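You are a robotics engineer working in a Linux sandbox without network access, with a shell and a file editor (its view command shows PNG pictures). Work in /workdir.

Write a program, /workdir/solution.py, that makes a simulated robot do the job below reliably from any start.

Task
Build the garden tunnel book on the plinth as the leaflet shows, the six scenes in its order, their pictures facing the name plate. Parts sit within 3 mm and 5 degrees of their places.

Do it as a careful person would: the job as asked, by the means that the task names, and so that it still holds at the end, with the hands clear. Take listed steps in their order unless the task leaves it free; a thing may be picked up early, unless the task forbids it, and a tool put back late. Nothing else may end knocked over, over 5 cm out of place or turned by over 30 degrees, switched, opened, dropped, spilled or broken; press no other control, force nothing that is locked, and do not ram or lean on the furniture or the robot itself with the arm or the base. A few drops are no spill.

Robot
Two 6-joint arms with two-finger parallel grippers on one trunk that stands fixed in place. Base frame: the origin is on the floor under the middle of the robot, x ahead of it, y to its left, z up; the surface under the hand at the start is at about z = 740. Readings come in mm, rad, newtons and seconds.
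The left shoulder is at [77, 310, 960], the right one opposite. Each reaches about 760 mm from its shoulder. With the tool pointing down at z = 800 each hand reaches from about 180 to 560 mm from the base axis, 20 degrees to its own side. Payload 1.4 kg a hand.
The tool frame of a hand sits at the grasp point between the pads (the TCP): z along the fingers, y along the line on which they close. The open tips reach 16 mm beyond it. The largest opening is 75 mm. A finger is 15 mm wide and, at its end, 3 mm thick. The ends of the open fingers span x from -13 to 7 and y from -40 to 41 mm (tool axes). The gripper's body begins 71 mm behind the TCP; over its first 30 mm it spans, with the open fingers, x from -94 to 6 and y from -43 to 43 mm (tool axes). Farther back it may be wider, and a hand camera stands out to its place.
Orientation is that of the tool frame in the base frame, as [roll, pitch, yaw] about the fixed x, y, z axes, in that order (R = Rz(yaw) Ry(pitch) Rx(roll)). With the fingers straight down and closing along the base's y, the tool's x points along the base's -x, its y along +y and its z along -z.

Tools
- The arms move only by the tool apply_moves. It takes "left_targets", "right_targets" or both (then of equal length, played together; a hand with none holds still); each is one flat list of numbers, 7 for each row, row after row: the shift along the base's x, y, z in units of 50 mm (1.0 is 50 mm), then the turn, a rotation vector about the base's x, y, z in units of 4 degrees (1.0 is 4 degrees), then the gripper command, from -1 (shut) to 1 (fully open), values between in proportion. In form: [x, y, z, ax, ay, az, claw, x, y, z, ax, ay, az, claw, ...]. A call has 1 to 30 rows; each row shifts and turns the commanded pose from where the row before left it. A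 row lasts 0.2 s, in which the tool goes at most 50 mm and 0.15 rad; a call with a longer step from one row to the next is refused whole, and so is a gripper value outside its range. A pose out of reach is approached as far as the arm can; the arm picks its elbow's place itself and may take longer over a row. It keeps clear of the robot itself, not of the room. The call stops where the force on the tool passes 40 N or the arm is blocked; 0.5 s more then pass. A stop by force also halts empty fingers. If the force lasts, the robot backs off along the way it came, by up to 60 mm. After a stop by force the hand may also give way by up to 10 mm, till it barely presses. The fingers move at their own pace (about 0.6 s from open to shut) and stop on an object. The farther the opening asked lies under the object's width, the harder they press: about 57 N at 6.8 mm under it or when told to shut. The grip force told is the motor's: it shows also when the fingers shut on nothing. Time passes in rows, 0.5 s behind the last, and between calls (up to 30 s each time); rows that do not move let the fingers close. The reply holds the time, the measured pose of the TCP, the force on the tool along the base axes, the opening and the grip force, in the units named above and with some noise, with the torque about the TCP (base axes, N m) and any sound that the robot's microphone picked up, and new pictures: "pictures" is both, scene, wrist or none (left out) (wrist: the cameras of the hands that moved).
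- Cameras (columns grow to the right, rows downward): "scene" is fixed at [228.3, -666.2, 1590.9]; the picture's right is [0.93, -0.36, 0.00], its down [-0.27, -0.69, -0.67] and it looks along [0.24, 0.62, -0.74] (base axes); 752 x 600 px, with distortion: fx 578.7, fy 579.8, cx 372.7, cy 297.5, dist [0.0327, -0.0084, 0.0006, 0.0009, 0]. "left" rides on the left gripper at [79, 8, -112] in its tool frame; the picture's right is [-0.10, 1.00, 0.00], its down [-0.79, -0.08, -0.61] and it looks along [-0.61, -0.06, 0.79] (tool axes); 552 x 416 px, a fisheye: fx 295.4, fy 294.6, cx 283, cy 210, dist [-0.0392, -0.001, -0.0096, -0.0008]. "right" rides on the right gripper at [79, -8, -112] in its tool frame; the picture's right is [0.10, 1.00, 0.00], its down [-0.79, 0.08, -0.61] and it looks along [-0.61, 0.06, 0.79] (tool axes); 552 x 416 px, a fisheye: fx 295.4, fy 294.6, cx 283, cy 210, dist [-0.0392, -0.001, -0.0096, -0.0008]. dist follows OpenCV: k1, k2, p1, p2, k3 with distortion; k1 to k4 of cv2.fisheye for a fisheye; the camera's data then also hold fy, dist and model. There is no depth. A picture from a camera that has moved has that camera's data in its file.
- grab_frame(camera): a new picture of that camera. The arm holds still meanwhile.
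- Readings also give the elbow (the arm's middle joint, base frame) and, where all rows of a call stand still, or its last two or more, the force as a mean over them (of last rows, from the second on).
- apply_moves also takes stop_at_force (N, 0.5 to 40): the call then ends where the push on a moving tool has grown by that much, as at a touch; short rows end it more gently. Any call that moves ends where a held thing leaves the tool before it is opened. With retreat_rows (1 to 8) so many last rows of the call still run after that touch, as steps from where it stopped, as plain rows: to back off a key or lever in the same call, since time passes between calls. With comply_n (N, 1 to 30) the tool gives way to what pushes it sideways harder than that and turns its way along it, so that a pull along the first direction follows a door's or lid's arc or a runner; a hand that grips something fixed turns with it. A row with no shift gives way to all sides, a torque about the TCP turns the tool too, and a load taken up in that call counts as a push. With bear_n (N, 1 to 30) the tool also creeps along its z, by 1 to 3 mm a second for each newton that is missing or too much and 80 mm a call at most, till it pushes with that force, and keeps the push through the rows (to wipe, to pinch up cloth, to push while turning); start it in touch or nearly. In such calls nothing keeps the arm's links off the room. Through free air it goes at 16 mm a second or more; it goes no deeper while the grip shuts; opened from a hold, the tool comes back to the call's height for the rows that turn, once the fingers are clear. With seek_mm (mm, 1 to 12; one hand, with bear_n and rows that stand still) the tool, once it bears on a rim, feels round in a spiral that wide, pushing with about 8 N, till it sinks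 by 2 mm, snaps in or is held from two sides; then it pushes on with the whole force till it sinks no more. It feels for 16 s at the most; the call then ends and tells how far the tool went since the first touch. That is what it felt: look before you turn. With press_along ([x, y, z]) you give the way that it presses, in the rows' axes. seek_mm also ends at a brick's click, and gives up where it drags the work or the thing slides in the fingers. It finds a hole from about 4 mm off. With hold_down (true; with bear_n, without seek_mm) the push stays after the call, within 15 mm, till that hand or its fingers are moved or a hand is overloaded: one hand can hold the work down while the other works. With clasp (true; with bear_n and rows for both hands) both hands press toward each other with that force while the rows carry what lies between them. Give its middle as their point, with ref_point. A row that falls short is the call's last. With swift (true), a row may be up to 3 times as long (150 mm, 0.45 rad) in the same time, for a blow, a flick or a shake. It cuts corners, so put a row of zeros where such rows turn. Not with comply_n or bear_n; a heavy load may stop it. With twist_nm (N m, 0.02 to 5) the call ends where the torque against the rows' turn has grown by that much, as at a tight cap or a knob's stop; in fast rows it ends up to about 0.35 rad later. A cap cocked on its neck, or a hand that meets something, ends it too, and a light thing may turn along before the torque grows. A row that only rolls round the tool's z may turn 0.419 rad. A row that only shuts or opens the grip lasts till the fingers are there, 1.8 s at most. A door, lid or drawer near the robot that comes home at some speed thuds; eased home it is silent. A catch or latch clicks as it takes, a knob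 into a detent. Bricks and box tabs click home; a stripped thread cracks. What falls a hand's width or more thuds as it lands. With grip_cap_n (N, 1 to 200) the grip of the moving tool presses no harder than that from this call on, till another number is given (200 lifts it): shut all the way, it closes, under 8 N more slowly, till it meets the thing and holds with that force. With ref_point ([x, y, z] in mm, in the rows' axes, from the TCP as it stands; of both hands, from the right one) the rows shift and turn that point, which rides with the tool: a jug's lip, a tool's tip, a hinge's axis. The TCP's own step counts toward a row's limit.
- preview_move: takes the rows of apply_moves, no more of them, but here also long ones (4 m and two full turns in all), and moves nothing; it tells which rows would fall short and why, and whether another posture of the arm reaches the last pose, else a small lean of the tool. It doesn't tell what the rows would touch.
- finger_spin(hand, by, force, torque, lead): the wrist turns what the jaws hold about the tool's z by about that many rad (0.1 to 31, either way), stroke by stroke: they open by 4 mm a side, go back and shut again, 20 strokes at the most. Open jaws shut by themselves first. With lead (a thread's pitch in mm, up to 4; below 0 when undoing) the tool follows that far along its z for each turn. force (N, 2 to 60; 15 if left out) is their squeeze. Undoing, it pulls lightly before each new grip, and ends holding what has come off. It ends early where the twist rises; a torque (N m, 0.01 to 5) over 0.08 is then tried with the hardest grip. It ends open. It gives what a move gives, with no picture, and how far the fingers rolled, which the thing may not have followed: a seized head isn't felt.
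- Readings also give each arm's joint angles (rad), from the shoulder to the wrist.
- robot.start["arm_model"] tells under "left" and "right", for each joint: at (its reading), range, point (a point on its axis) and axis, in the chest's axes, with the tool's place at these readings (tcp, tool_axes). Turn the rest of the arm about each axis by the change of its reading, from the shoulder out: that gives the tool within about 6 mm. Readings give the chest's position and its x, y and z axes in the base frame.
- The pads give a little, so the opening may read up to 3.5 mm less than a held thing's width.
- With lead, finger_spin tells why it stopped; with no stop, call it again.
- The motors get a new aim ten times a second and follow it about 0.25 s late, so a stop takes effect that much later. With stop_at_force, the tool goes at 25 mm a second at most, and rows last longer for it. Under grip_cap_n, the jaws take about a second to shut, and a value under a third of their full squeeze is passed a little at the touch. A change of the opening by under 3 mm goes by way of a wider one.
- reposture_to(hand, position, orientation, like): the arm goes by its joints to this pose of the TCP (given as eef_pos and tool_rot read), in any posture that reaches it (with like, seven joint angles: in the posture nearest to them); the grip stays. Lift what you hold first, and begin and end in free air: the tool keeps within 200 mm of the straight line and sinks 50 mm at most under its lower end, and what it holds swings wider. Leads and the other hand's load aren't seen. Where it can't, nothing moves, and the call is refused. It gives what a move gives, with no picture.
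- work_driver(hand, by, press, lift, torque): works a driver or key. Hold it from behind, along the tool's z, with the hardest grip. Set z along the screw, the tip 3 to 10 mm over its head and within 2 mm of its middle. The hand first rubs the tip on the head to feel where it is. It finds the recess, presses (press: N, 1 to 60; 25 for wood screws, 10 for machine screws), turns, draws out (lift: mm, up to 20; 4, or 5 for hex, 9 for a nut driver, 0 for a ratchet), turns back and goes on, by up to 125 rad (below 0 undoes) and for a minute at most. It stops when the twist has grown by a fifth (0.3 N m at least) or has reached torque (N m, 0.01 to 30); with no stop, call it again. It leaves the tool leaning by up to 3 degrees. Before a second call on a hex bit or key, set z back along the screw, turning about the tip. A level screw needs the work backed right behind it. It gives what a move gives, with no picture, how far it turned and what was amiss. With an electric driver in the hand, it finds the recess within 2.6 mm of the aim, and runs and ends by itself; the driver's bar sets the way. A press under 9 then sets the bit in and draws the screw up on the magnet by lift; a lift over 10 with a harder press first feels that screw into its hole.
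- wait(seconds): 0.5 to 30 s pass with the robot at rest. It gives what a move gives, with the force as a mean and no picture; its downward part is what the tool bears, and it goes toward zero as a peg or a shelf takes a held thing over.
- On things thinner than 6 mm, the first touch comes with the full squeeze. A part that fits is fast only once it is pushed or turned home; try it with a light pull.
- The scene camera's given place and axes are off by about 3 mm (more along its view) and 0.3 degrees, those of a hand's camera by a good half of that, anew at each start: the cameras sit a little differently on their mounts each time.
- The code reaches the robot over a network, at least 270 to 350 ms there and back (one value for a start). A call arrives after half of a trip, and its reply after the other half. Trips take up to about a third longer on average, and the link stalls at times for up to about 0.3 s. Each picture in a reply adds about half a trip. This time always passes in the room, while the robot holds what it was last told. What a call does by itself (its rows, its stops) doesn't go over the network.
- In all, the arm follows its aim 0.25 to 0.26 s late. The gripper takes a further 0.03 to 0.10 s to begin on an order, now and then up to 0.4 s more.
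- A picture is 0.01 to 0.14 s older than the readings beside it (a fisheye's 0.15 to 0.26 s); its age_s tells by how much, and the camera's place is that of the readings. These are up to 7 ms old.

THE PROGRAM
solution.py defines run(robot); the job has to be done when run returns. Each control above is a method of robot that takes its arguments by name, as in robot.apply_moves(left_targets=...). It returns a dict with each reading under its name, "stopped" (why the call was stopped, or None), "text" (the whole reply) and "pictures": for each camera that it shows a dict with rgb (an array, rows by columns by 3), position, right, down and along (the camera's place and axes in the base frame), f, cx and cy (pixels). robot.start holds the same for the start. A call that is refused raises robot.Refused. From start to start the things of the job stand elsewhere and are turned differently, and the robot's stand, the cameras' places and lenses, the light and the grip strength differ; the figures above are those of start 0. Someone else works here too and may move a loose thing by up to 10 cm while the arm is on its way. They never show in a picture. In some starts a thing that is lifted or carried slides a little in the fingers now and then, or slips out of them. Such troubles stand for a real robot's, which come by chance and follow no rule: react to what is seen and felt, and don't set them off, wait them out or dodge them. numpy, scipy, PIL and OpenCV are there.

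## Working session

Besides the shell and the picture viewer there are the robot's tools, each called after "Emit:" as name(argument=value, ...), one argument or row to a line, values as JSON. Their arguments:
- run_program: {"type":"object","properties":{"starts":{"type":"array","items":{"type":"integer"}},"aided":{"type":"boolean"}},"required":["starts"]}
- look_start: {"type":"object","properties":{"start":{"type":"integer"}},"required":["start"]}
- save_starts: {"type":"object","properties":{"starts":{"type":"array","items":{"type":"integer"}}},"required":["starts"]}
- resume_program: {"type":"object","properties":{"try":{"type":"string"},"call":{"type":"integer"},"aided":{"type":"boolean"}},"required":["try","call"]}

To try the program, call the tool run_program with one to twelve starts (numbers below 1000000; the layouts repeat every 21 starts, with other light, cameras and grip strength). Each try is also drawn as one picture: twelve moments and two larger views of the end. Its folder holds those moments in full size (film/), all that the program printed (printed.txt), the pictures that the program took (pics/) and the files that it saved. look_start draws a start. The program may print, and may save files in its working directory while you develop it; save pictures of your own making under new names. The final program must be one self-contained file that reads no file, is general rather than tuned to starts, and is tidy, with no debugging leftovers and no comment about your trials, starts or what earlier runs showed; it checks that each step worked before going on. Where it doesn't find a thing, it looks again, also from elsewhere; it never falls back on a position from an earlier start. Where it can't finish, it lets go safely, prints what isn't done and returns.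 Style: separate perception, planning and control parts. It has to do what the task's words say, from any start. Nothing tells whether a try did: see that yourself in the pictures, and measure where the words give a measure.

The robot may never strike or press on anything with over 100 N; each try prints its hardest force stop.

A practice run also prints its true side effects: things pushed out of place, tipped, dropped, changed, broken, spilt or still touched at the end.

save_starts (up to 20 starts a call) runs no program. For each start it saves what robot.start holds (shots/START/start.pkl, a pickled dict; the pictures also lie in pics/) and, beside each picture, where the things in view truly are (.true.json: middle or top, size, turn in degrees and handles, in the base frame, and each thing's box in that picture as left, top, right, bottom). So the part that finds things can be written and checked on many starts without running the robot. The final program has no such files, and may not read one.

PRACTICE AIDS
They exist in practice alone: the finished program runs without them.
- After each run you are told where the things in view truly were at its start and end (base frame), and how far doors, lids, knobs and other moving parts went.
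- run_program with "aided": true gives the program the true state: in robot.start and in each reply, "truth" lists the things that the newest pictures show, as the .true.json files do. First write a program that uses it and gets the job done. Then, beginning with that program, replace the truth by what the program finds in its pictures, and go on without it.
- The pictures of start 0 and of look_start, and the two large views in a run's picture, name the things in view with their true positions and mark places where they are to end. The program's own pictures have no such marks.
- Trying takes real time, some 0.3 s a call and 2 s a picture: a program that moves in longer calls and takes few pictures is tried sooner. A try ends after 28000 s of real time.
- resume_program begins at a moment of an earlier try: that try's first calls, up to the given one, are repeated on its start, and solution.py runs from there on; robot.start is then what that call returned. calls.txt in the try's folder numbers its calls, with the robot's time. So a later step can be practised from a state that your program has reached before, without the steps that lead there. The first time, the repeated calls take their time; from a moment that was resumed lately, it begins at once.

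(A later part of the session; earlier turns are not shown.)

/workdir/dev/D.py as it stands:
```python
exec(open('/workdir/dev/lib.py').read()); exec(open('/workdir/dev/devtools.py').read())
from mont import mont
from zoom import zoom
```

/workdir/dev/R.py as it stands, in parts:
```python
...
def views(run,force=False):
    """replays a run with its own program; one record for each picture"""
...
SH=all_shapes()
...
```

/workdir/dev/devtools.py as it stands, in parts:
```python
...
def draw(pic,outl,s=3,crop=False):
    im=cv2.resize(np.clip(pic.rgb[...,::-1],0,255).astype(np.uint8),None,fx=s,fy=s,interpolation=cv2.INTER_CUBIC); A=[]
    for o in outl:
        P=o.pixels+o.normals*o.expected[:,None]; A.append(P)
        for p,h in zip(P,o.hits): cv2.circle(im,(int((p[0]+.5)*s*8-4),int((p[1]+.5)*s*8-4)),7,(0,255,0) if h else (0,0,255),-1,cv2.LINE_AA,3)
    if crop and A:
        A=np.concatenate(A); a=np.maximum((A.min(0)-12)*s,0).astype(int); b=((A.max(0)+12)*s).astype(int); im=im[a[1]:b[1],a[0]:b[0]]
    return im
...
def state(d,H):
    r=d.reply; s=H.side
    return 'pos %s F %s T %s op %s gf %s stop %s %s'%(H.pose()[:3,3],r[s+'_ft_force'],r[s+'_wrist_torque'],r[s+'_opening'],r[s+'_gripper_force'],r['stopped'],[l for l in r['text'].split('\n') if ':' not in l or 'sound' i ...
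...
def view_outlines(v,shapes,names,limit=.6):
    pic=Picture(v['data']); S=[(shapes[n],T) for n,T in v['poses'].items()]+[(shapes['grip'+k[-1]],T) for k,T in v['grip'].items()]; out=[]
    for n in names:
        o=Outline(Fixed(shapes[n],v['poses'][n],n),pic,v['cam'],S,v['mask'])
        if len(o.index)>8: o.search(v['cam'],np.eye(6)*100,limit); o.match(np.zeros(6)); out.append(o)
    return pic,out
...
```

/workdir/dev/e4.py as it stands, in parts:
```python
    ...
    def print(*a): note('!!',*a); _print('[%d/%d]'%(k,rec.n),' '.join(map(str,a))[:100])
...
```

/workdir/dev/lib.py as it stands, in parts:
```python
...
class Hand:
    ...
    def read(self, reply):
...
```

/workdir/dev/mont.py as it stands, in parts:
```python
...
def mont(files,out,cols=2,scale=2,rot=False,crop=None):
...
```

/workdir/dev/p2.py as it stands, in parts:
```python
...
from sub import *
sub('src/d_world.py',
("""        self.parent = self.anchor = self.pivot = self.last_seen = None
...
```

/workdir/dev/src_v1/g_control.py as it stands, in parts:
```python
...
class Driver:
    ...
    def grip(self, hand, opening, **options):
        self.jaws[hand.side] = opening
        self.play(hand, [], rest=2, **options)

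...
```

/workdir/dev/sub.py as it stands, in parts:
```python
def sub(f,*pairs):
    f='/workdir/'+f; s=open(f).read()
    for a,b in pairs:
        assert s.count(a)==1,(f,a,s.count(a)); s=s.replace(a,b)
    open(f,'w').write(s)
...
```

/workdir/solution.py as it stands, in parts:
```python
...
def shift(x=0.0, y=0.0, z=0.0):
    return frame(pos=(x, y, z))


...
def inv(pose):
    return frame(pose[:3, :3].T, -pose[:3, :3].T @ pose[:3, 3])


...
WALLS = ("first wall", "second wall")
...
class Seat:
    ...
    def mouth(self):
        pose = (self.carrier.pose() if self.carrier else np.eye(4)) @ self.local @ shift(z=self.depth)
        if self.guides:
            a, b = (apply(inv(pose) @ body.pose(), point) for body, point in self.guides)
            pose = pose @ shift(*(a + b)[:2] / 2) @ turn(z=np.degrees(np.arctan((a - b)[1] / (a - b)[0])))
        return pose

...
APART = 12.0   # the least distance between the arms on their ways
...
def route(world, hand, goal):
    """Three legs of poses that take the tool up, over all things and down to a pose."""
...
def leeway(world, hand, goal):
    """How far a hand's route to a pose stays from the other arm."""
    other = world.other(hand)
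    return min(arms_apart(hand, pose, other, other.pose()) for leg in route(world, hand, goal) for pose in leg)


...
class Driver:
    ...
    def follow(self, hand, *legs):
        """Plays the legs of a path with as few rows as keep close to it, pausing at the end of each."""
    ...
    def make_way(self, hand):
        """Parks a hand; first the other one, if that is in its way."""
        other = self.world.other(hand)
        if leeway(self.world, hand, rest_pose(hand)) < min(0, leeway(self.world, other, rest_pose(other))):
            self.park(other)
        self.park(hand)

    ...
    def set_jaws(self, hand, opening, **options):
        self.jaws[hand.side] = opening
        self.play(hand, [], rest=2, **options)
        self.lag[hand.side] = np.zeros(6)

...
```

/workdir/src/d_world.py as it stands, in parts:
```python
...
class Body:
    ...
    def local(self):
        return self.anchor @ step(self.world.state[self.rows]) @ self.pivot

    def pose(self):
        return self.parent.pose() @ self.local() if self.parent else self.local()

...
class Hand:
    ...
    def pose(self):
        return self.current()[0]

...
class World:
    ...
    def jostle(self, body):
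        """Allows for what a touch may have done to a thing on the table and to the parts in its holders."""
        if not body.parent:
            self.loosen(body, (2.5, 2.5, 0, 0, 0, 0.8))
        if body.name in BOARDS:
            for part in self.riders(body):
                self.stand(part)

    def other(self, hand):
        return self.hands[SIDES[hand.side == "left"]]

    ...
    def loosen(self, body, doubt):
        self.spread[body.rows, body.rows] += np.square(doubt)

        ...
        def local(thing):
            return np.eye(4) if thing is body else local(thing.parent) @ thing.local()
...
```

Emit:
run_program(
  starts=[83,85,89,91,102,103,104,105,106,107,108,109],
)

```text
start 83: the program ran to its end; ended at 205 s after 112 calls; force stops 0; side effects: none; picture: runs/023_start83/film.png
truly, at the start (base frame, mm): weighted plinth middle [334.0, -34.0, 753.0], turned -81.0 degrees; grooved wall middle [546.0, 309.0, 799.0], turned -95.0 degrees; grooved wall middle [541.0, 254.0, 799.0], turned -95.0 degrees; blue sky scene middle [599.0, 132.0, 786.0], turned -95.0 degrees; yellow cottage scene middle [512.0, 140.0, 786.0], turned -95.0 degrees; green fence scene middle [468.0, 144.0, 786.0], turned -95.0 degrees; purple vine scene middle [492.0, -235.0, 786.0], turned -88.0 degrees; pink blossom scene middle [555.0, 136.0, 786.0], turned -95.0 degrees; cream arch scene middle [558.0, -233.0, 786.0], turned -88.0 degrees; pergola roof middle [398.0, -228.0, 757.0], turned 68.0 degrees; gold crest middle [609.0, -361.0, 772.0], turned -88.0 degrees; board for walls and scenes middle [537.0, 208.0, 751.0], turned -95.0 degrees; board for roof and scenes middle [541.0, -305.0, 750.0], turned -88.0 degrees
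truly, at the end (base frame, mm): weighted plinth middle [317.0, 3.0, 753.0], turned -49.0 degrees; grooved wall middle [350.0, -35.0, 802.0], turned 131.0 degrees; grooved wall middle [285.0, 40.0, 802.0], turned -49.0 degrees; blue sky scene middle [599.0, 132.0, 786.0], turned -95.0 degrees; yellow cottage scene middle [511.0, 139.0, 786.0], turned -95.0 degrees; green fence scene middle [468.0, 144.0, 786.0], turned -95.0 degrees; purple vine scene middle [492.0, -235.0, 786.0], turned -88.0 degrees; pink blossom scene middle [555.0, 136.0, 786.0], turned -95.0 degrees; cream arch scene middle [558.0, -233.0, 786.0], turned -88.0 degrees; pergola roof middle [398.0, -228.0, 757.0], turned 68.0 degrees; gold crest middle [609.0, -361.0, 772.0], turned -88.0 degrees; board for roof and scenes middle [541.0, -305.0, 750.0], turned -88.0 degrees; board for walls and scenes middle [537.0, 208.0, 751.0], turned -95.0 degrees; tunnel book leaflet middle [771.0, -71.0, 873.0], turned -94.0 degrees
[3/42] INJECT drop first wall 0.1
[3/44] the first wall has slipped out

start 85: the program ran to its end; ended at 202 s after 110 calls; force stops 0; side effects: none; picture: runs/023_start85/film.png
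truly, at the start (base frame, mm): weighted plinth middle [354.0, 89.0, 753.0], turned -104.0 degrees; grooved wall middle [543.0, 489.0, 799.0], turned -92.0 degrees; grooved wall middle [541.0, 434.0, 799.0], turned -92.0 degrees; blue sky scene middle [604.0, 315.0, 786.0], turned -92.0 degrees; yellow cottage scene middle [516.0, 319.0, 786.0], turned -92.0 degrees; green fence scene middle [472.0, 320.0, 786.0], turned -92.0 degrees; purple vine scene middle [489.0, -94.0, 786.0], turned -92.0 degrees; pink blossom scene middle [560.0, 317.0, 786.0], turned -92.0 degrees; cream arch scene middle [555.0, -97.0, 786.0], turned -92.0 degrees; pergola roof middle [457.0, -283.0, 760.0], turned -147.0 degrees; gold crest middle [597.0, -228.0, 772.0], turned -92.0 degrees; board for walls and scenes middle [539.0, 388.0, 751.0], turned -92.0 degrees; board for roof and scenes middle [533.0, -168.0, 750.0], turned -92.0 degrees
truly, at the end (base frame, mm): weighted plinth middle [313.0, 0.0, 753.0], turned -50.0 degrees; grooved wall middle [345.0, -38.0, 802.0], turned 130.0 degrees; grooved wall middle [281.0, 38.0, 802.0], turned -50.0 degrees; blue sky scene middle [605.0, 315.0, 786.0], turned -92.0 degrees; yellow cottage scene middle [514.0, 318.0, 786.0], turned -92.0 degrees; green fence scene middle [473.0, 320.0, 786.0], turned -92.0 degrees; purple vine scene middle [489.0, -94.0, 786.0], turned -92.0 degrees; pink blossom scene middle [561.0, 317.0, 786.0], turned -92.0 degrees; cream arch scene middle [555.0, -97.0, 786.0], turned -92.0 degrees; pergola roof middle [457.0, -283.0, 760.0], turned -147.0 degrees; gold crest middle [597.0, -228.0, 772.0], turned -92.0 degrees; board for roof and scenes middle [533.0, -168.0, 750.0], turned -92.0 degrees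; tunnel book leaflet middle [760.0, 107.0, 873.0], turned -88.0 degrees; yellow t-shirt middle [780.0, -296.0, 774.0], its own corners (two of the hem, then the upper outer ends) [[758.0, -326.0, 741.0], [769.0, -268.0, 741.0], [748.0, -202.0, 741.0], [824.0, -346.0, 741.0]], the middle of its top edge [784.0, -261.0, 800.0], 17% lying open
[3/43] INJECT drop first wall 0.1
[3/45] the first wall has slipped out

start 89: the program ran to its end; ended at 115 s after 51 calls; force stops 0; side effects: none; picture: runs/023_start89/film.png
truly, at the start (base frame, mm): weighted plinth middle [456.0, 110.0, 753.0], turned -162.0 degrees; grooved wall middle [536.0, 460.0, 799.0], turned -94.0 degrees; grooved wall middle [533.0, 405.0, 799.0], turned -94.0 degrees; blue sky scene middle [593.0, 285.0, 786.0], turned -94.0 degrees; yellow cottage scene middle [505.0, 291.0, 786.0], turned -94.0 degrees; green fence scene middle [461.0, 293.0, 786.0], turned -94.0 degrees; purple vine scene middle [506.0, -111.0, 786.0], turned -88.0 degrees; pink blossom scene middle [549.0, 288.0, 786.0], turned -94.0 degrees; cream arch scene middle [572.0, -108.0, 786.0], turned -88.0 degrees; pergola roof middle [433.0, -275.0, 758.0], turned 35.0 degrees; gold crest middle [623.0, -237.0, 772.0], turned -88.0 degrees; board for roof and scenes middle [555.0, -181.0, 750.0], turned -88.0 degrees; board for walls and scenes middle [530.0, 359.0, 751.0], turned -94.0 degrees
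truly, at the end (base frame, mm): weighted plinth middle [322.0, 9.0, 753.0], turned 132.0 degrees; grooved wall middle [536.0, 460.0, 799.0], turned -94.0 degrees; grooved wall middle [533.0, 405.0, 807.0], turned -94.0 degrees; blue sky scene middle [593.0, 285.0, 786.0], turned -94.0 degrees; yellow cottage scene middle [505.0, 291.0, 786.0], turned -94.0 degrees; green fence scene middle [461.0, 293.0, 786.0], turned -94.0 degrees; purple vine scene middle [506.0, -111.0, 786.0], turned -88.0 degrees; pink blossom scene middle [549.0, 288.0, 786.0], turned -94.0 degrees; cream arch scene middle [572.0, -108.0, 786.0], turned -88.0 degrees; pergola roof middle [433.0, -275.0, 758.0], turned 35.0 degrees; gold crest middle [623.0, -237.0, 772.0], turned -88.0 degrees; board for walls and scenes middle [530.0, 359.0, 751.0], turned -94.0 degrees; board for roof and scenes middle [555.0, -181.0, 750.0], turned -88.0 degrees; pink t-shirt middle [782.0, 506.0, 773.0], its own corners (two of the hem, then the upper outer ends) [[717.0, 500.0, 741.0], [765.0, 505.0, 741.0], [816.0, 407.0, 741.0], [728.0, 579.0, 741.0]], the middle of its top edge [858.0, 493.0, 742.0], 19% lying open; tunnel book leaflet middle [803.0, 103.0, 873.0], turned -93.0 degrees
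[3/44] INJECT drop first wall 0.0
[3/46] the first wall has slipped out
[3/51] no hand has reached both the first wall and its place
[3/51] no hand has reached both the first wall and its place
[3/51] NOT DONE ['first wall', 'second wall', 'blue', 'yellow', 'green', 'purple', 'pink', 'cream', 'roof',

start 91: the program ran to its end; ended at 211 s after 112 calls; force stops 0; side effects: none; picture: runs/023_start91/film.png
truly, at the start (base frame, mm): weighted plinth middle [371.0, 36.0, 753.0], turned -5.0 degrees; grooved wall middle [525.0, 399.0, 799.0], turned -90.0 degrees; grooved wall middle [524.0, 344.0, 799.0], turned -90.0 degrees; blue sky scene middle [592.0, 227.0, 786.0], turned -90.0 degrees; yellow cottage scene middle [504.0, 228.0, 786.0], turned -90.0 degrees; green fence scene middle [460.0, 228.0, 786.0], turned -90.0 degrees; purple vine scene middle [475.0, -143.0, 786.0], turned -79.0 degrees; pink blossom scene middle [548.0, 227.0, 786.0], turned -90.0 degrees; cream arch scene middle [540.0, -130.0, 786.0], turned -79.0 degrees; pergola roof middle [515.0, -296.0, 760.0], turned 66.0 degrees; gold crest middle [611.0, -249.0, 772.0], turned -79.0 degrees; board for walls and scenes middle [524.0, 297.0, 751.0], turned -90.0 degrees; board for roof and scenes middle [535.0, -205.0, 750.0], turned -79.0 degrees
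truly, at the end (base frame, mm): weighted plinth middle [323.0, 6.0, 753.0], turned -48.0 degrees; grooved wall middle [356.0, -30.0, 802.0], turned 132.0 degrees; grooved wall middle [289.0, 43.0, 802.0], turned -48.0 degrees; blue sky scene middle [592.0, 227.0, 786.0], turned -90.0 degrees; yellow cottage scene middle [504.0, 227.0, 786.0], turned -90.0 degrees; green fence scene middle [460.0, 228.0, 786.0], turned -90.0 degrees; purple vine scene middle [475.0, -143.0, 786.0], turned -79.0 degrees; pink blossom scene middle [548.0, 227.0, 786.0], turned -90.0 degrees; cream arch scene middle [540.0, -130.0, 786.0], turned -79.0 degrees; pergola roof middle [515.0, -296.0, 760.0], turned 66.0 degrees; gold crest middle [611.0, -249.0, 772.0], turned -79.0 degrees; board for roof and scenes middle [535.0, -205.0, 750.0], turned -79.0 degrees; board for walls and scenes middle [524.0, 297.0, 751.0], turned -90.0 degrees; tunnel book leaflet middle [777.0, 105.0, 873.0], turned -87.0 degrees; yellow t-shirt middle [780.0, -346.0, 774.0], its own corners (two of the hem, then the upper outer ends) [[758.0, -376.0, 741.0], [769.0, -318.0, 741.0], [748.0, -252.0, 741.0], [824.0, -396.0, 741.0]], the middle of its top edge [784.0, -311.0, 800.0], 17% lying open
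[3/41] INJECT drop first wall 0.1
[3/43] the first wall has slipped out

start 102: the program ran to its end; ended at 118 s after 57 calls; force stops 0; side effects: none; picture: runs/023_start102/film.png
truly, at the start (base frame, mm): weighted plinth middle [491.0, -69.0, 753.0], turned 10.0 degrees; grooved wall middle [560.0, 333.0, 799.0], turned -98.0 degrees; grooved wall middle [552.0, 278.0, 799.0], turned -98.0 degrees; blue sky scene middle [603.0, 153.0, 786.0], turned -98.0 degrees; yellow cottage scene middle [516.0, 166.0, 786.0], turned -98.0 degrees; green fence scene middle [472.0, 172.0, 786.0], turned -98.0 degrees; purple vine scene middle [510.0, -246.0, 786.0], turned -89.0 degrees; pink blossom scene middle [559.0, 160.0, 786.0], turned -98.0 degrees; cream arch scene middle [576.0, -244.0, 786.0], turned -89.0 degrees; pergola roof middle [471.0, -445.0, 760.0], turned 140.0 degrees; gold crest middle [626.0, -373.0, 772.0], turned -89.0 degrees; board for walls and scenes middle [545.0, 232.0, 751.0], turned -98.0 degrees; board for roof and scenes middle [558.0, -316.0, 750.0], turned -89.0 degrees
truly, at the end (base frame, mm): weighted plinth middle [329.0, 2.0, 753.0], turned -47.0 degrees; grooved wall middle [560.0, 333.0, 799.0], turned -98.0 degrees; grooved wall middle [550.0, 271.0, 806.0], turned -97.0 degrees; blue sky scene middle [603.0, 153.0, 786.0], turned -98.0 degrees; yellow cottage scene middle [516.0, 166.0, 786.0], turned -98.0 degrees; green fence scene middle [472.0, 172.0, 786.0], turned -98.0 degrees; purple vine scene middle [510.0, -246.0, 786.0], turned -89.0 degrees; pink blossom scene middle [559.0, 160.0, 786.0], turned -98.0 degrees; cream arch scene middle [576.0, -244.0, 786.0], turned -89.0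 degrees; pergola roof middle [471.0, -445.0, 760.0], turned 140.0 degrees; gold crest middle [626.0, -373.0, 772.0], turned -89.0 degrees; board for walls and scenes middle [545.0, 232.0, 751.0], turned -98.0 degrees; pink t-shirt middle [782.0, 356.0, 773.0], its own corners (two of the hem, then the upper outer ends) [[717.0, 350.0, 741.0], [765.0, 355.0, 741.0], [816.0, 257.0, 741.0], [728.0, 429.0, 741.0]], the middle of its top edge [858.0, 343.0, 742.0], 19% lying open; board for roof and scenes middle [558.0, -316.0, 750.0], turned -89.0 degrees; tunnel book leaflet middle [788.0, -35.0, 873.0], turned -88.0 degrees
[3/42] INJECT drop first wall 0.0
[3/44] the first wall has slipped out
[3/52] the first wall has been moved
[3/57] the first wall is not where it was
[3/57] NOT DONE ['first wall', 'second wall', 'blue', 'yellow', 'green', 'purple', 'pink', 'cream', 'roof',

start 103: the program ran to its end; ended at 198 s after 106 calls; force stops 0; side effects: none; picture: runs/023_start103/film.png
truly, at the start (base frame, mm): weighted plinth middle [425.0, 47.0, 753.0], turned 93.0 degrees; grooved wall middle [530.0, 439.0, 799.0], turned -88.0 degrees; grooved wall middle [532.0, 384.0, 799.0], turned -88.0 degrees; blue sky scene middle [604.0, 270.0, 786.0], turned -88.0 degrees; yellow cottage scene middle [516.0, 267.0, 786.0], turned -88.0 degrees; green fence scene middle [472.0, 266.0, 786.0], turned -88.0 degrees; purple vine scene middle [496.0, -162.0, 786.0], turned -93.0 degrees; pink blossom scene middle [560.0, 269.0, 786.0], turned -88.0 degrees; cream arch scene middle [562.0, -165.0, 786.0], turned -93.0 degrees; pergola roof middle [450.0, -340.0, 760.0], turned -104.0 degrees; gold crest middle [602.0, -297.0, 772.0], turned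 -93.0 degrees; board for walls and scenes middle [534.0, 338.0, 751.0], turned -88.0 degrees; board for roof and scenes middle [539.0, -236.0, 750.0], turned -93.0 degrees
truly, at the end (base frame, mm): weighted plinth middle [327.0, 5.0, 753.0], turned 133.0 degrees; grooved wall middle [294.0, 42.0, 802.0], turned -47.0 degrees; grooved wall middle [361.0, -31.0, 802.0], turned 133.0 degrees; blue sky scene middle [604.0, 270.0, 786.0], turned -88.0 degrees; yellow cottage scene middle [519.0, 267.0, 786.0], turned -88.0 degrees; green fence scene middle [465.0, 266.0, 786.0], turned -88.0 degrees; purple vine scene middle [496.0, -162.0, 786.0], turned -93.0 degrees; pink blossom scene middle [560.0, 269.0, 786.0], turned -88.0 degrees; cream arch scene middle [562.0, -165.0, 786.0], turned -93.0 degrees; pergola roof middle [450.0, -340.0, 760.0], turned -104.0 degrees; gold crest middle [602.0, -297.0, 772.0], turned -93.0 degrees; board for roof and scenes middle [539.0, -236.0, 750.0], turned -93.0 degrees; board for walls and scenes middle [534.0, 338.0, 751.0], turned -88.0 degrees
[4/73] INJECT drop second wall 0.2
[4/75] the second wall has slipped out

start 104: the program ran to its end; ended at 189 s after 107 calls; force stops 0; side effects: none; picture: runs/023_start104/film.png
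truly, at the start (base frame, mm): weighted plinth middle [334.0, -34.0, 753.0], turned -81.0 degrees; grooved wall middle [546.0, 309.0, 799.0], turned -95.0 degrees; grooved wall middle [541.0, 254.0, 799.0], turned -95.0 degrees; blue sky scene middle [599.0, 132.0, 786.0], turned -95.0 degrees; yellow cottage scene middle [512.0, 140.0, 786.0], turned -95.0 degrees; green fence scene middle [468.0, 144.0, 786.0], turned -95.0 degrees; purple vine scene middle [492.0, -235.0, 786.0], turned -88.0 degrees; pink blossom scene middle [555.0, 136.0, 786.0], turned -95.0 degrees; cream arch scene middle [558.0, -233.0, 786.0], turned -88.0 degrees; pergola roof middle [398.0, -228.0, 757.0], turned 68.0 degrees; gold crest middle [609.0, -361.0, 772.0], turned -88.0 degrees; board for roof and scenes middle [541.0, -305.0, 750.0], turned -88.0 degrees; board for walls and scenes middle [537.0, 208.0, 751.0], turned -95.0 degrees
truly, at the end (base frame, mm): weighted plinth middle [319.0, 1.0, 753.0], turned -49.0 degrees; grooved wall middle [351.0, -36.0, 802.0], turned 131.0 degrees; grooved wall middle [287.0, 39.0, 802.0], turned -49.0 degrees; blue sky scene middle [599.0, 132.0, 786.0], turned -95.0 degrees; yellow cottage scene middle [512.0, 140.0, 786.0], turned -95.0 degrees; green fence scene middle [468.0, 144.0, 786.0], turned -95.0 degrees; purple vine scene middle [492.0, -235.0, 786.0], turned -88.0 degrees; pink blossom scene middle [555.0, 136.0, 786.0], turned -95.0 degrees; cream arch scene middle [558.0, -233.0, 786.0], turned -88.0 degrees; pergola roof middle [398.0, -228.0, 757.0], turned 68.0 degrees; gold crest middle [609.0, -361.0, 772.0], turned -88.0 degrees; board for roof and scenes middle [541.0, -305.0, 750.0], turned -88.0 degrees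; board for walls and scenes middle [537.0, 208.0, 751.0], turned -95.0 degrees; tunnel book leaflet middle [771.0, -71.0, 873.0], turned -94.0 degrees
[4/72] INJECT drop second wall 0.0
[4/74] the second wall has slipped out

start 105: the program ran to its end; ended at 177 s after 88 calls; force stops 0; side effects: none; picture: runs/023_start105/film.png
truly, at the start (base frame, mm): weighted plinth middle [371.0, -4.0, 753.0], turned 120.0 degrees; grooved wall middle [535.0, 379.0, 799.0], turned -90.0 degrees; grooved wall middle [535.0, 324.0, 799.0], turned -90.0 degrees; blue sky scene middle [604.0, 207.0, 786.0], turned -90.0 degrees; yellow cottage scene middle [516.0, 208.0, 786.0], turned -90.0 degrees; green fence scene middle [472.0, 208.0, 786.0], turned -90.0 degrees; purple vine scene middle [481.0, -215.0, 786.0], turned -77.0 degrees; pink blossom scene middle [560.0, 208.0, 786.0], turned -90.0 degrees; cream arch scene middle [545.0, -200.0, 786.0], turned -77.0 degrees; pergola roof middle [468.0, -382.0, 760.0], turned 116.0 degrees; gold crest middle [620.0, -315.0, 772.0], turned -77.0 degrees; board for walls and scenes middle [535.0, 278.0, 751.0], turned -90.0 degrees; board for roof and scenes middle [542.0, -274.0, 750.0], turned -77.0 degrees
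truly, at the end (base frame, mm): weighted plinth middle [327.0, 2.0, 753.0], turned 131.0 degrees; grooved wall middle [519.0, 273.0, 796.0], turned -82.0 degrees; grooved wall middle [359.0, -36.0, 802.0], turned 131.0 degrees; blue sky scene middle [604.0, 207.0, 786.0], turned -90.0 degrees; yellow cottage scene middle [515.0, 207.0, 786.0], turned -90.0 degrees; green fence scene middle [464.0, 208.0, 786.0], turned -90.0 degrees; purple vine scene middle [481.0, -215.0, 786.0], turned -77.0 degrees; pink blossom scene middle [560.0, 208.0, 786.0], turned -90.0 degrees; cream arch scene middle [545.0, -200.0, 786.0], turned -77.0 degrees; pergola roof middle [468.0, -382.0, 760.0], turned 116.0 degrees; gold crest middle [620.0, -315.0, 772.0], turned -77.0 degrees; board for walls and scenes middle [535.0, 278.0, 751.0], turned -90.0 degrees; board for roof and scenes middle [542.0, -274.0, 750.0], turned -77.0 degrees; pink t-shirt middle [782.0, 406.0, 773.0], its own corners (two of the hem, then the upper outer ends) [[717.0, 400.0, 741.0], [765.0, 405.0, 741.0], [816.0, 307.0, 741.0], [728.0, 479.0, 741.0]], the middle of its top edge [858.0, 393.0, 742.0], 19% lying open; tunnel book leaflet middle [783.0, -4.0, 873.0], turned -91.0 degrees
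[4/76] INJECT drop second wall 0.2
[4/78] the second wall has slipped out
[4/83] the second wall is not where it was
[4/88] the second wall is not where it was
[4/88] NOT DONE ['second wall', 'blue', 'yellow', 'green', 'purple', 'pink', 'cream', 'roof', 'crest']

start 106: the program ran to its end; ended at 99 s after 46 calls; force stops 0; side effects: none; picture: runs/023_start106/film.png
truly, at the start (base frame, mm): weighted plinth middle [354.0, 89.0, 753.0], turned -104.0 degrees; grooved wall middle [542.0, 489.0, 799.0], turned -92.0 degrees; grooved wall middle [540.0, 434.0, 799.0], turned -92.0 degrees; blue sky scene middle [604.0, 316.0, 786.0], turned -92.0 degrees; yellow cottage scene middle [516.0, 319.0, 786.0], turned -92.0 degrees; green fence scene middle [472.0, 320.0, 786.0], turned -92.0 degrees; purple vine scene middle [489.0, -94.0, 786.0], turned -92.0 degrees; pink blossom scene middle [560.0, 317.0, 786.0], turned -92.0 degrees; cream arch scene middle [555.0, -96.0, 786.0], turned -92.0 degrees; pergola roof middle [457.0, -283.0, 760.0], turned -147.0 degrees; gold crest middle [597.0, -228.0, 772.0], turned -92.0 degrees; board for walls and scenes middle [539.0, 388.0, 751.0], turned -92.0 degrees; board for roof and scenes middle [533.0, -168.0, 750.0], turned -92.0 degrees
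truly, at the end (base frame, mm): weighted plinth middle [309.0, 5.0, 753.0], turned -50.0 degrees; grooved wall middle [542.0, 489.0, 799.0], turned -92.0 degrees; grooved wall middle [442.0, 135.0, 747.0], turned -25.0 degrees; blue sky scene middle [604.0, 316.0, 786.0], turned -92.0 degrees; yellow cottage scene middle [519.0, 319.0, 786.0], turned -92.0 degrees; green fence scene middle [472.0, 320.0, 786.0], turned -92.0 degrees; purple vine scene middle [489.0, -94.0, 786.0], turned -92.0 degrees; pink blossom scene middle [560.0, 317.0, 786.0], turned -92.0 degrees; cream arch scene middle [555.0, -96.0, 786.0], turned -92.0 degrees; pergola roof middle [457.0, -283.0, 760.0], turned -147.0 degrees; gold crest middle [597.0, -228.0, 772.0], turned -92.0 degrees; board for walls and scenes middle [539.0, 388.0, 751.0], turned -92.0 degrees; board for roof and scenes middle [533.0, -168.0, 750.0], turned -92.0 degrees; tunnel book leaflet middle [759.0, 107.0, 873.0], turned -88.0 degrees; pink t-shirt middle [782.0, 507.0, 773.0], its own corners (two of the hem, then the upper outer ends) [[716.0, 500.0, 741.0], [765.0, 505.0, 741.0], [816.0, 407.0, 741.0], [728.0, 579.0, 741.0]], the middle of its top edge [858.0, 494.0, 742.0], 19% lying open
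[3/41] INJECT drop first wall 0.3
[3/43] the first wall has slipped out
[3/46] no hand has reached both the first wall and its place
[3/46] no hand has reached both the first wall and its place
[3/46] NOT DONE ['first wall', 'second wall', 'blue', 'yellow', 'green', 'purple', 'pink', 'cream', 'roof',

start 107: the program ran to its end; ended at 251 s after 149 calls; force stops 0; side effects: none; picture: runs/023_start107/film.png
truly, at the start (base frame, mm): weighted plinth middle [589.0, -8.0, 753.0], turned -92.0 degrees; grooved wall middle [530.0, 331.0, 799.0], turned -90.0 degrees; grooved wall middle [530.0, 276.0, 799.0], turned -90.0 degrees; blue sky scene middle [598.0, 160.0, 786.0], turned -90.0 degrees; yellow cottage scene middle [510.0, 160.0, 786.0], turned -90.0 degrees; green fence scene middle [466.0, 160.0, 786.0], turned -90.0 degrees; purple vine scene middle [484.0, -248.0, 786.0], turned -90.0 degrees; pink blossom scene middle [554.0, 160.0, 786.0], turned -90.0 degrees; cream arch scene middle [550.0, -248.0, 786.0], turned -90.0 degrees; pergola roof middle [371.0, -25.0, 751.0], turned 37.0 degrees; gold crest middle [596.0, -378.0, 772.0], turned -90.0 degrees; board for roof and scenes middle [530.0, -320.0, 750.0], turned -90.0 degrees; board for walls and scenes middle [530.0, 230.0, 751.0], turned -90.0 degrees
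truly, at the end (base frame, mm): weighted plinth middle [326.0, -31.0, 753.0], turned -52.0 degrees; grooved wall middle [357.0, -70.0, 802.0], turned 128.0 degrees; grooved wall middle [295.0, 8.0, 802.0], turned -51.0 degrees; blue sky scene middle [598.0, 160.0, 786.0], turned -90.0 degrees; yellow cottage scene middle [503.0, 160.0, 786.0], turned -90.0 degrees; green fence scene middle [466.0, 160.0, 786.0], turned -90.0 degrees; purple vine scene middle [484.0, -248.0, 786.0], turned -90.0 degrees; pink blossom scene middle [557.0, 160.0, 786.0], turned -90.0 degrees; cream arch scene middle [550.0, -248.0, 786.0], turned -90.0 degrees; pergola roof middle [317.0, 239.0, 751.0], turned 37.0 degrees; gold crest middle [596.0, -378.0, 772.0], turned -90.0 degrees; board for roof and scenes middle [530.0, -320.0, 750.0], turned -90.0 degrees; board for walls and scenes middle [530.0, 230.0, 751.0], turned -90.0 degrees; tunnel book leaflet middle [793.0, -45.0, 873.0], turned -89.0 degrees
[4/110] INJECT drop second wall 0.3
[4/112] the second wall has slipped out

start 108: the program ran to its end; ended at 140 s after 73 calls; force stops 0; side effects: none; picture: runs/023_start108/film.png
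truly, at the start (base frame, mm): weighted plinth middle [546.0, -31.0, 753.0], turned 95.0 degrees; grooved wall middle [536.0, 365.0, 799.0], turned -95.0 degrees; grooved wall middle [532.0, 310.0, 799.0], turned -95.0 degrees; blue sky scene middle [590.0, 188.0, 786.0], turned -95.0 degrees; yellow cottage scene middle [503.0, 195.0, 786.0], turned -95.0 degrees; green fence scene middle [459.0, 199.0, 786.0], turned -95.0 degrees; purple vine scene middle [484.0, -198.0, 786.0], turned -90.0 degrees; pink blossom scene middle [546.0, 192.0, 786.0], turned -95.0 degrees; cream arch scene middle [550.0, -198.0, 786.0], turned -90.0 degrees; pergola roof middle [512.0, -375.0, 760.0], turned 83.0 degrees; gold crest middle [596.0, -328.0, 772.0], turned -90.0 degrees; board for walls and scenes middle [528.0, 264.0, 751.0], turned -95.0 degrees; board for roof and scenes middle [530.0, -270.0, 750.0], turned -90.0 degrees
truly, at the end (base frame, mm): weighted plinth middle [326.0, -2.0, 753.0], turned 131.0 degrees; grooved wall middle [566.0, 353.0, 770.0], turned -165.0 degrees; grooved wall middle [358.0, -39.0, 802.0], turned 131.0 degrees; blue sky scene middle [590.0, 188.0, 786.0], turned -95.0 degrees; yellow cottage scene middle [503.0, 195.0, 786.0], turned -95.0 degrees; green fence scene middle [459.0, 199.0, 786.0], turned -95.0 degrees; purple vine scene middle [484.0, -198.0, 786.0], turned -90.0 degrees; pink blossom scene middle [546.0, 192.0, 786.0], turned -95.0 degrees; cream arch scene middle [550.0, -198.0, 786.0], turned -90.0 degrees; pergola roof middle [512.0, -375.0, 760.0], turned 83.0 degrees; gold crest middle [596.0, -328.0, 772.0], turned -90.0 degrees; board for roof and scenes middle [530.0, -270.0, 750.0], turned -90.0 degrees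; board for walls and scenes middle [528.0, 264.0, 751.0], turned -95.0 degrees; pink t-shirt middle [782.0, 406.0, 773.0], its own corners (two of the hem, then the upper outer ends) [[717.0, 400.0, 741.0], [765.0, 405.0, 741.0], [816.0, 307.0, 741.0], [728.0, 479.0, 741.0]], the middle of its top edge [858.0, 393.0, 742.0], 19% lying open
[4/68] INJECT drop second wall 0.0
[4/70] the second wall has slipped out
[4/73] no hand has reached both the second wall and its place
[4/73] no hand has reached both the second wall and its place
[4/73] NOT DONE ['second wall', 'blue', 'yellow', 'green', 'purple', 'pink', 'cream', 'roof', 'crest']

start 109: the program ran to its end; ended at 161 s after 77 calls; force stops 0; side effects: none; picture: runs/023_start109/film.png
truly, at the start (base frame, mm): weighted plinth middle [455.0, 12.0, 753.0], turned 131.0 degrees; grooved wall middle [549.0, 375.0, 799.0], turned -94.0 degrees; grooved wall middle [545.0, 320.0, 799.0], turned -94.0 degrees; blue sky scene middle [605.0, 199.0, 786.0], turned -94.0 degrees; yellow cottage scene middle [517.0, 205.0, 786.0], turned -94.0 degrees; green fence scene middle [473.0, 208.0, 786.0], turned -94.0 degrees; purple vine scene middle [480.0, -209.0, 786.0], turned -82.0 degrees; pink blossom scene middle [561.0, 202.0, 786.0], turned -94.0 degrees; cream arch scene middle [545.0, -199.0, 786.0], turned -82.0 degrees; pergola roof middle [462.0, -389.0, 760.0], turned -146.0 degrees; gold crest middle [610.0, -321.0, 772.0], turned -82.0 degrees; board for walls and scenes middle [542.0, 274.0, 751.0], turned -94.0 degrees; board for roof and scenes middle [536.0, -273.0, 750.0], turned -82.0 degrees
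truly, at the end (base frame, mm): weighted plinth middle [325.0, 3.0, 753.0], turned 132.0 degrees; grooved wall middle [560.0, 293.0, 778.0], turned -85.0 degrees; grooved wall middle [358.0, -34.0, 802.0], turned 132.0 degrees; blue sky scene middle [605.0, 199.0, 786.0], turned -94.0 degrees; yellow cottage scene middle [517.0, 204.0, 786.0], turned -94.0 degrees; green fence scene middle [473.0, 208.0, 786.0], turned -94.0 degrees; purple vine scene middle [480.0, -209.0, 786.0], turned -82.0 degrees; pink blossom scene middle [564.0, 196.0, 793.0], turned -96.0 degrees; cream arch scene middle [545.0, -199.0, 786.0], turned -82.0 degrees; pergola roof middle [462.0, -389.0, 760.0], turned -146.0 degrees; gold crest middle [610.0, -321.0, 772.0], turned -82.0 degrees; board for roof and scenes middle [536.0, -273.0, 750.0], turned -82.0 degrees; board for walls and scenes middle [542.0, 274.0, 751.0], turned -94.0 degrees; pink t-shirt middle [782.0, 406.0, 773.0], its own corners (two of the hem, then the upper outer ends) [[717.0, 400.0, 741.0], [765.0, 405.0, 741.0], [816.0, 307.0, 741.0], [728.0, 479.0, 741.0]], the middle of its top edge [858.0, 393.0, 742.0], 19% lying open; tunnel book leaflet middle [796.0, -34.0, 873.0], turned -87.0 degrees
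[4/72] INJECT drop second wall 0.1
[4/74] the second wall has slipped out
[4/77] no hand has reached both the second wall and its place
[4/77] no hand has reached both the second wall and its place
[4/77] NOT DONE ['second wall', 'blue', 'yellow', 'green', 'purple', 'pink', 'cream', 'roof', 'crest']
```

```bash
cd /workdir; for s in 89 102 105; do echo "#### $s"; sed -n '/INJECT/,/NOT DONE/p' runs/023_start$s/notes.txt | cut -c1-170 | grep -v "^   view\|fit W. [0-9]*/[0-9] " ; done
```

```text
#### 89
!! INJECT drop first wall 0.00
   REPLY l t 104.30 F [-2.5  0.8 -1.4] miss [ 0.9  0.2  2.4  0.1 -0.2 -0.1] op 17.40 ['heard: thud'] None
!! the first wall has slipped out
  fit W1 167/45 [532.61 409.45 750.29   3.06  -1.73 -94.8 ]
tumbled 0.14 [535.22 402.57 812.64] [-0.34 -0.76  0.55]
   way 0 0 W1 184/4
   way 0 90 W1 507/7
   way 0 180 W1 142/2
   way 0 270 W1 397/9
   way 180 0 W1 168/5
   way 180 90 W1 165/29
   way 180 180 W1 118/32
   way 180 270 W1 188/11
  fit W1 118/34 [504.74 387.92 776.34   0.03  40.22  58.85]
  fit W1 225/43 [531.72 409.51 749.78   1.21  -2.77 -93.49]
tumbled 0.12 [531.2  410.   814.27] [ 0.04  1.   -0.06]
   way 0 0 W1 107/58
   way 0 90 W1 221/40
   way 0 180 W1 122/69
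   way 0 270 W1 234/40
   way 180 0 W1 472/90
   way 180 90 W1 252/37
   way 180 180 W1 120/70
   way 180 270 W1 231/74
  fit W1 473/90 [570.64 406.21 836.99  80.75 -85.76 -62.56]
!! no hand has reached both the first wall and its place
!! no hand has reached both the first wall and its place
!! NOT DONE ['first wall', 'second wall', 'blue', 'yellow', 'green', 'purple', 'pink', 'cream', 'roof', 'crest']
#### 102
!! INJECT drop first wall 0.00
   REPLY l t 89.10 F [ 4.5 -1.   1.4] miss [-0.5  0.1  0.4 -0.1 -0.1 -0.1] op 17.50 ['heard: thud'] None
!! the first wall has slipped out
tumbled 0.17 [555.5  274.76 808.89] [0.08 0.99 0.15]
   way 0 0 W1 729/2
   way 0 90 W1 366/11
   way 0 180 W1 603/3
   way 0 270 W1 345/9
   way 180 0 W1 238/60
   way 180 90 W1 124/43
   way 180 180 W1 195/86
   way 180 270 W1 171/39
  fit W1 192/86 [559.55 283.4  759.13  13.5    0.7  -98.07]
take first wall left flip 0 tilt 10
   look l first wall BL 581/80 BR 81/99 W1 301/65 W2 656/82 blue 36/92 yell 236/70 gree 264/74 pink 194/90 f 84/90 f 60/93
   aim [-1.26 -0.48 53.81] lean 13.87 joints [0.14 0.67 1.28 0.84 1.72 0.03]
   second guess first wall 208.24 0.46 456.30 0.60
   look l first wall BL 582/65 BR 39/100 W1 456/60 W2 351/68 blue 31/99 yell 249/66 gree 289/72 pink 235/76 f 84/94 f 60/98
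!! the first wall has been moved
take first wall left flip 0 tilt 15
   second guess first wall 51.78 0.46 163.27 0.05
   look l first wall BL 682/48 BR 17/100 W1 51/45 W2 192/74 blue 39/78 yell 199/74 gree 67/68 pink 201/75 f 74/94 f 75/100
   aim [ 0.38  2.39 45.7 ] lean 0.00 joints [-0.06  0.91  0.93  0.96  1.54 -0.09]
   second guess first wall 35.43 0.17 174.52 0.12
   look l first wall BL 693/43 BR 14/99 W1 35/16 W2 189/53 blue 45/50 yell 179/74 gree 46/74 pink 207/68 f 57/92 f 60/100
!! the first wall is not where it was
!! NOT DONE ['first wall', 'second wall', 'blue', 'yellow', 'green', 'purple', 'pink', 'cream', 'roof', 'crest']
#### 105
!! INJECT drop second wall 0.20
   REPLY l t 149.20 F [-1.9  0.3 -1.3] miss [ 0.3  0.6  0.8  0.1 -0.1  0.3] op 17.30 ['heard: thud'] None
!! the second wall has slipped out
  fit W2 259/19 [535.7  383.04 748.73  -0.     0.01 -89.91]
tumbled 0.25 [515.02 279.34 810.13] [ 0.13 -0.95 -0.27]
   way 0 0 W2 188/77
   way 0 90 W2 182/40
   way 0 180 W2 194/48
   way 0 270 W2 166/45
   way 180 0 W2 648/7
   way 180 90 W2 718/5
   way 180 180 W2 768/4
   way 180 270 W2 707/4
  fit W2 188/75 [511.49 295.25 756.89  13.05  14.64 -80.7 ]
take second wall left flip 0 tilt 0
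   second guess second wall 215.40 0.02 245.75 0.10
   look l second wall plin 115/97 BL 739/78 W2 215/2 blue 47/81 yell 68/72 gree 23/8 pink 111/66 f 55/70 f 65/67
!! the second wall is not where it was
  fit W2 375/29 [535.2  382.97 748.73  -0.     0.01 -89.86]
tumbled 0.24 [514.49 280.15 803.98] [-0.16  0.96  0.24]
   way 0 0 W2 620/5
   way 0 90 W2 624/12
   way 0 180 W2 644/3
   way 0 270 W2 748/8
   way 180 0 W2 157/52
   way 180 90 W2 201/43
   way 180 180 W2 159/49
   way 180 270 W2 212/76
  fit W2 212/77 [511.1  295.07 756.81  13.34  14.24 -80.34]
take second wall left flip 0 tilt 0
   second guess second wall 202.55 0.04 211.87 0.03
   look l second wall plin 126/100 BL 862/79 W2 202/3 blue 45/64 yell 80/72 gree 16/6 pink 114/64 f 61/80 f 64/67
!! the second wall is not where it was
!! NOT DONE ['second wall', 'blue', 'yellow', 'green', 'purple', 'pink', 'cream', 'roof', 'crest']
```

```bash
cd /workdir; cat > dev/t46.py <<'E'
exec(open('/workdir/dev/R.py').read())
ims=[]
for run,ns,name in (('023_start105',(79,80,81,82,83),'second wall'),('023_start102',range(45,53),'first wall')):
    V,L=views(run)
    for v in V:
        if v['n'] in ns and name in v['poses']:
            pic,out=view_outlines(v,SH,[name]); 
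            if out: ims.append(np.ascontiguousarray(draw(pic,out,4,True)[::-1,::-1])); print(run,v['n'])
mont(ims,'/workdir/pics/fallen2.png',3,1)
E
python dev/t46.py
```

```text
023_start105 83
023_start102 49
023_start102 52
```

View /workdir/pics/fallen2.png

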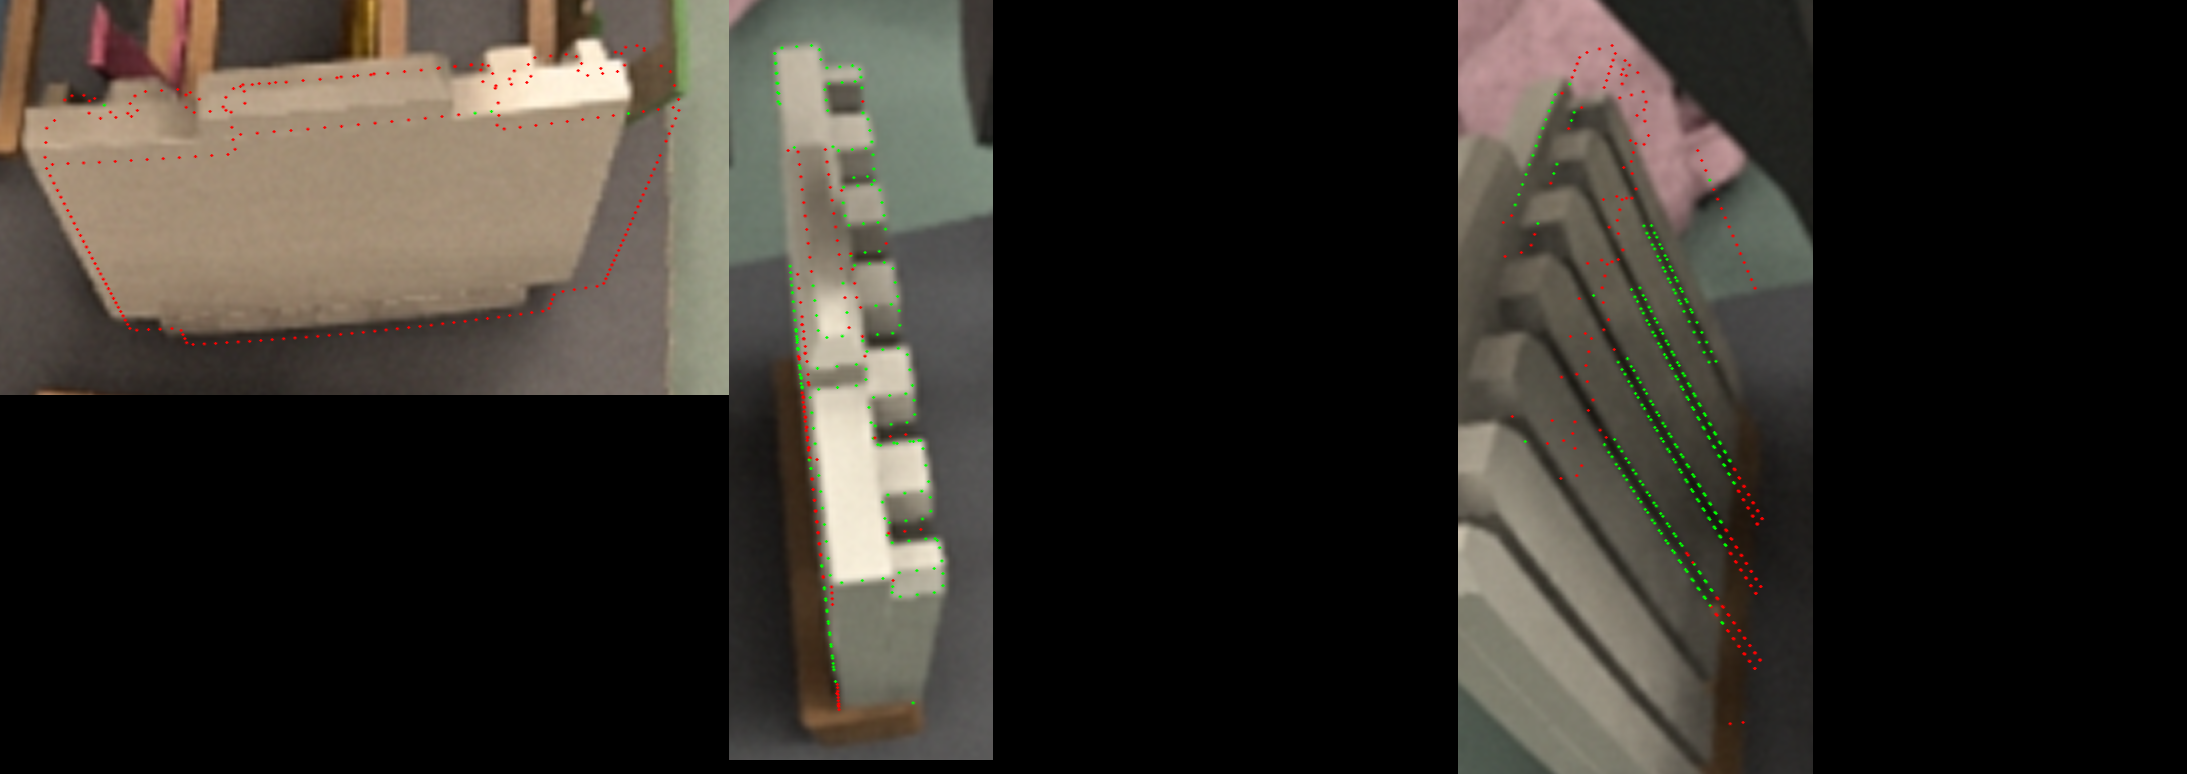

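```bash
cd /workdir; python - <<'E'
import sys; sys.path.insert(0,'dev')
from sub import *
sub('src/d_world.py',
('''        if not body.parent:
            return [pushed]
''','''        if not body.parent:
            return [lambda: self.loosen(body, np.full(6, 8))] if body.name in WALLS else [pushed]
'''))
E
cat > dev/cfg.py <<'E'
def SETUP(b,rec):
    rng=np.random.default_rng(int(abs(rec.start['left_eef_pos'][0]*1000+rec.start['right_eef_pos'][1]*10)))
    w=b.world; share=rng.choice([0,.15,.3,.45,.6,.75,.9,1]); state={'armed':True}
    insert=b.insert
    def insert2(part,grip):
        if part.name=='roof' and state['armed'] and grip.seat.carrier:
            state['armed']=False; d=b.driver; H=grip.hand
            goal=grip.seat.mouth()@shift(z=14)@inv(part.local())
            if leeway(w,H,goal)<APART: d.make_way(w.other(H))
            up,over,_=route(w,H,goal); d.follow(H,up+over[:int(share*len(over))])
            print('INJECT drop roof',share,part.pose()[:3,3].round()); d.set_jaws(H,27); d.set_jaws(H,0)
        insert(part,grip)
    b.insert=insert2; b.TRIES=3
E
cp dev/cfg.py dev/cfg_roof.py; python dev/build.py dev/devtools.py dev/e4.py dev/cfg.py; python -c "exec(open('solution.py').read())"
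```

```text
(no output)
```

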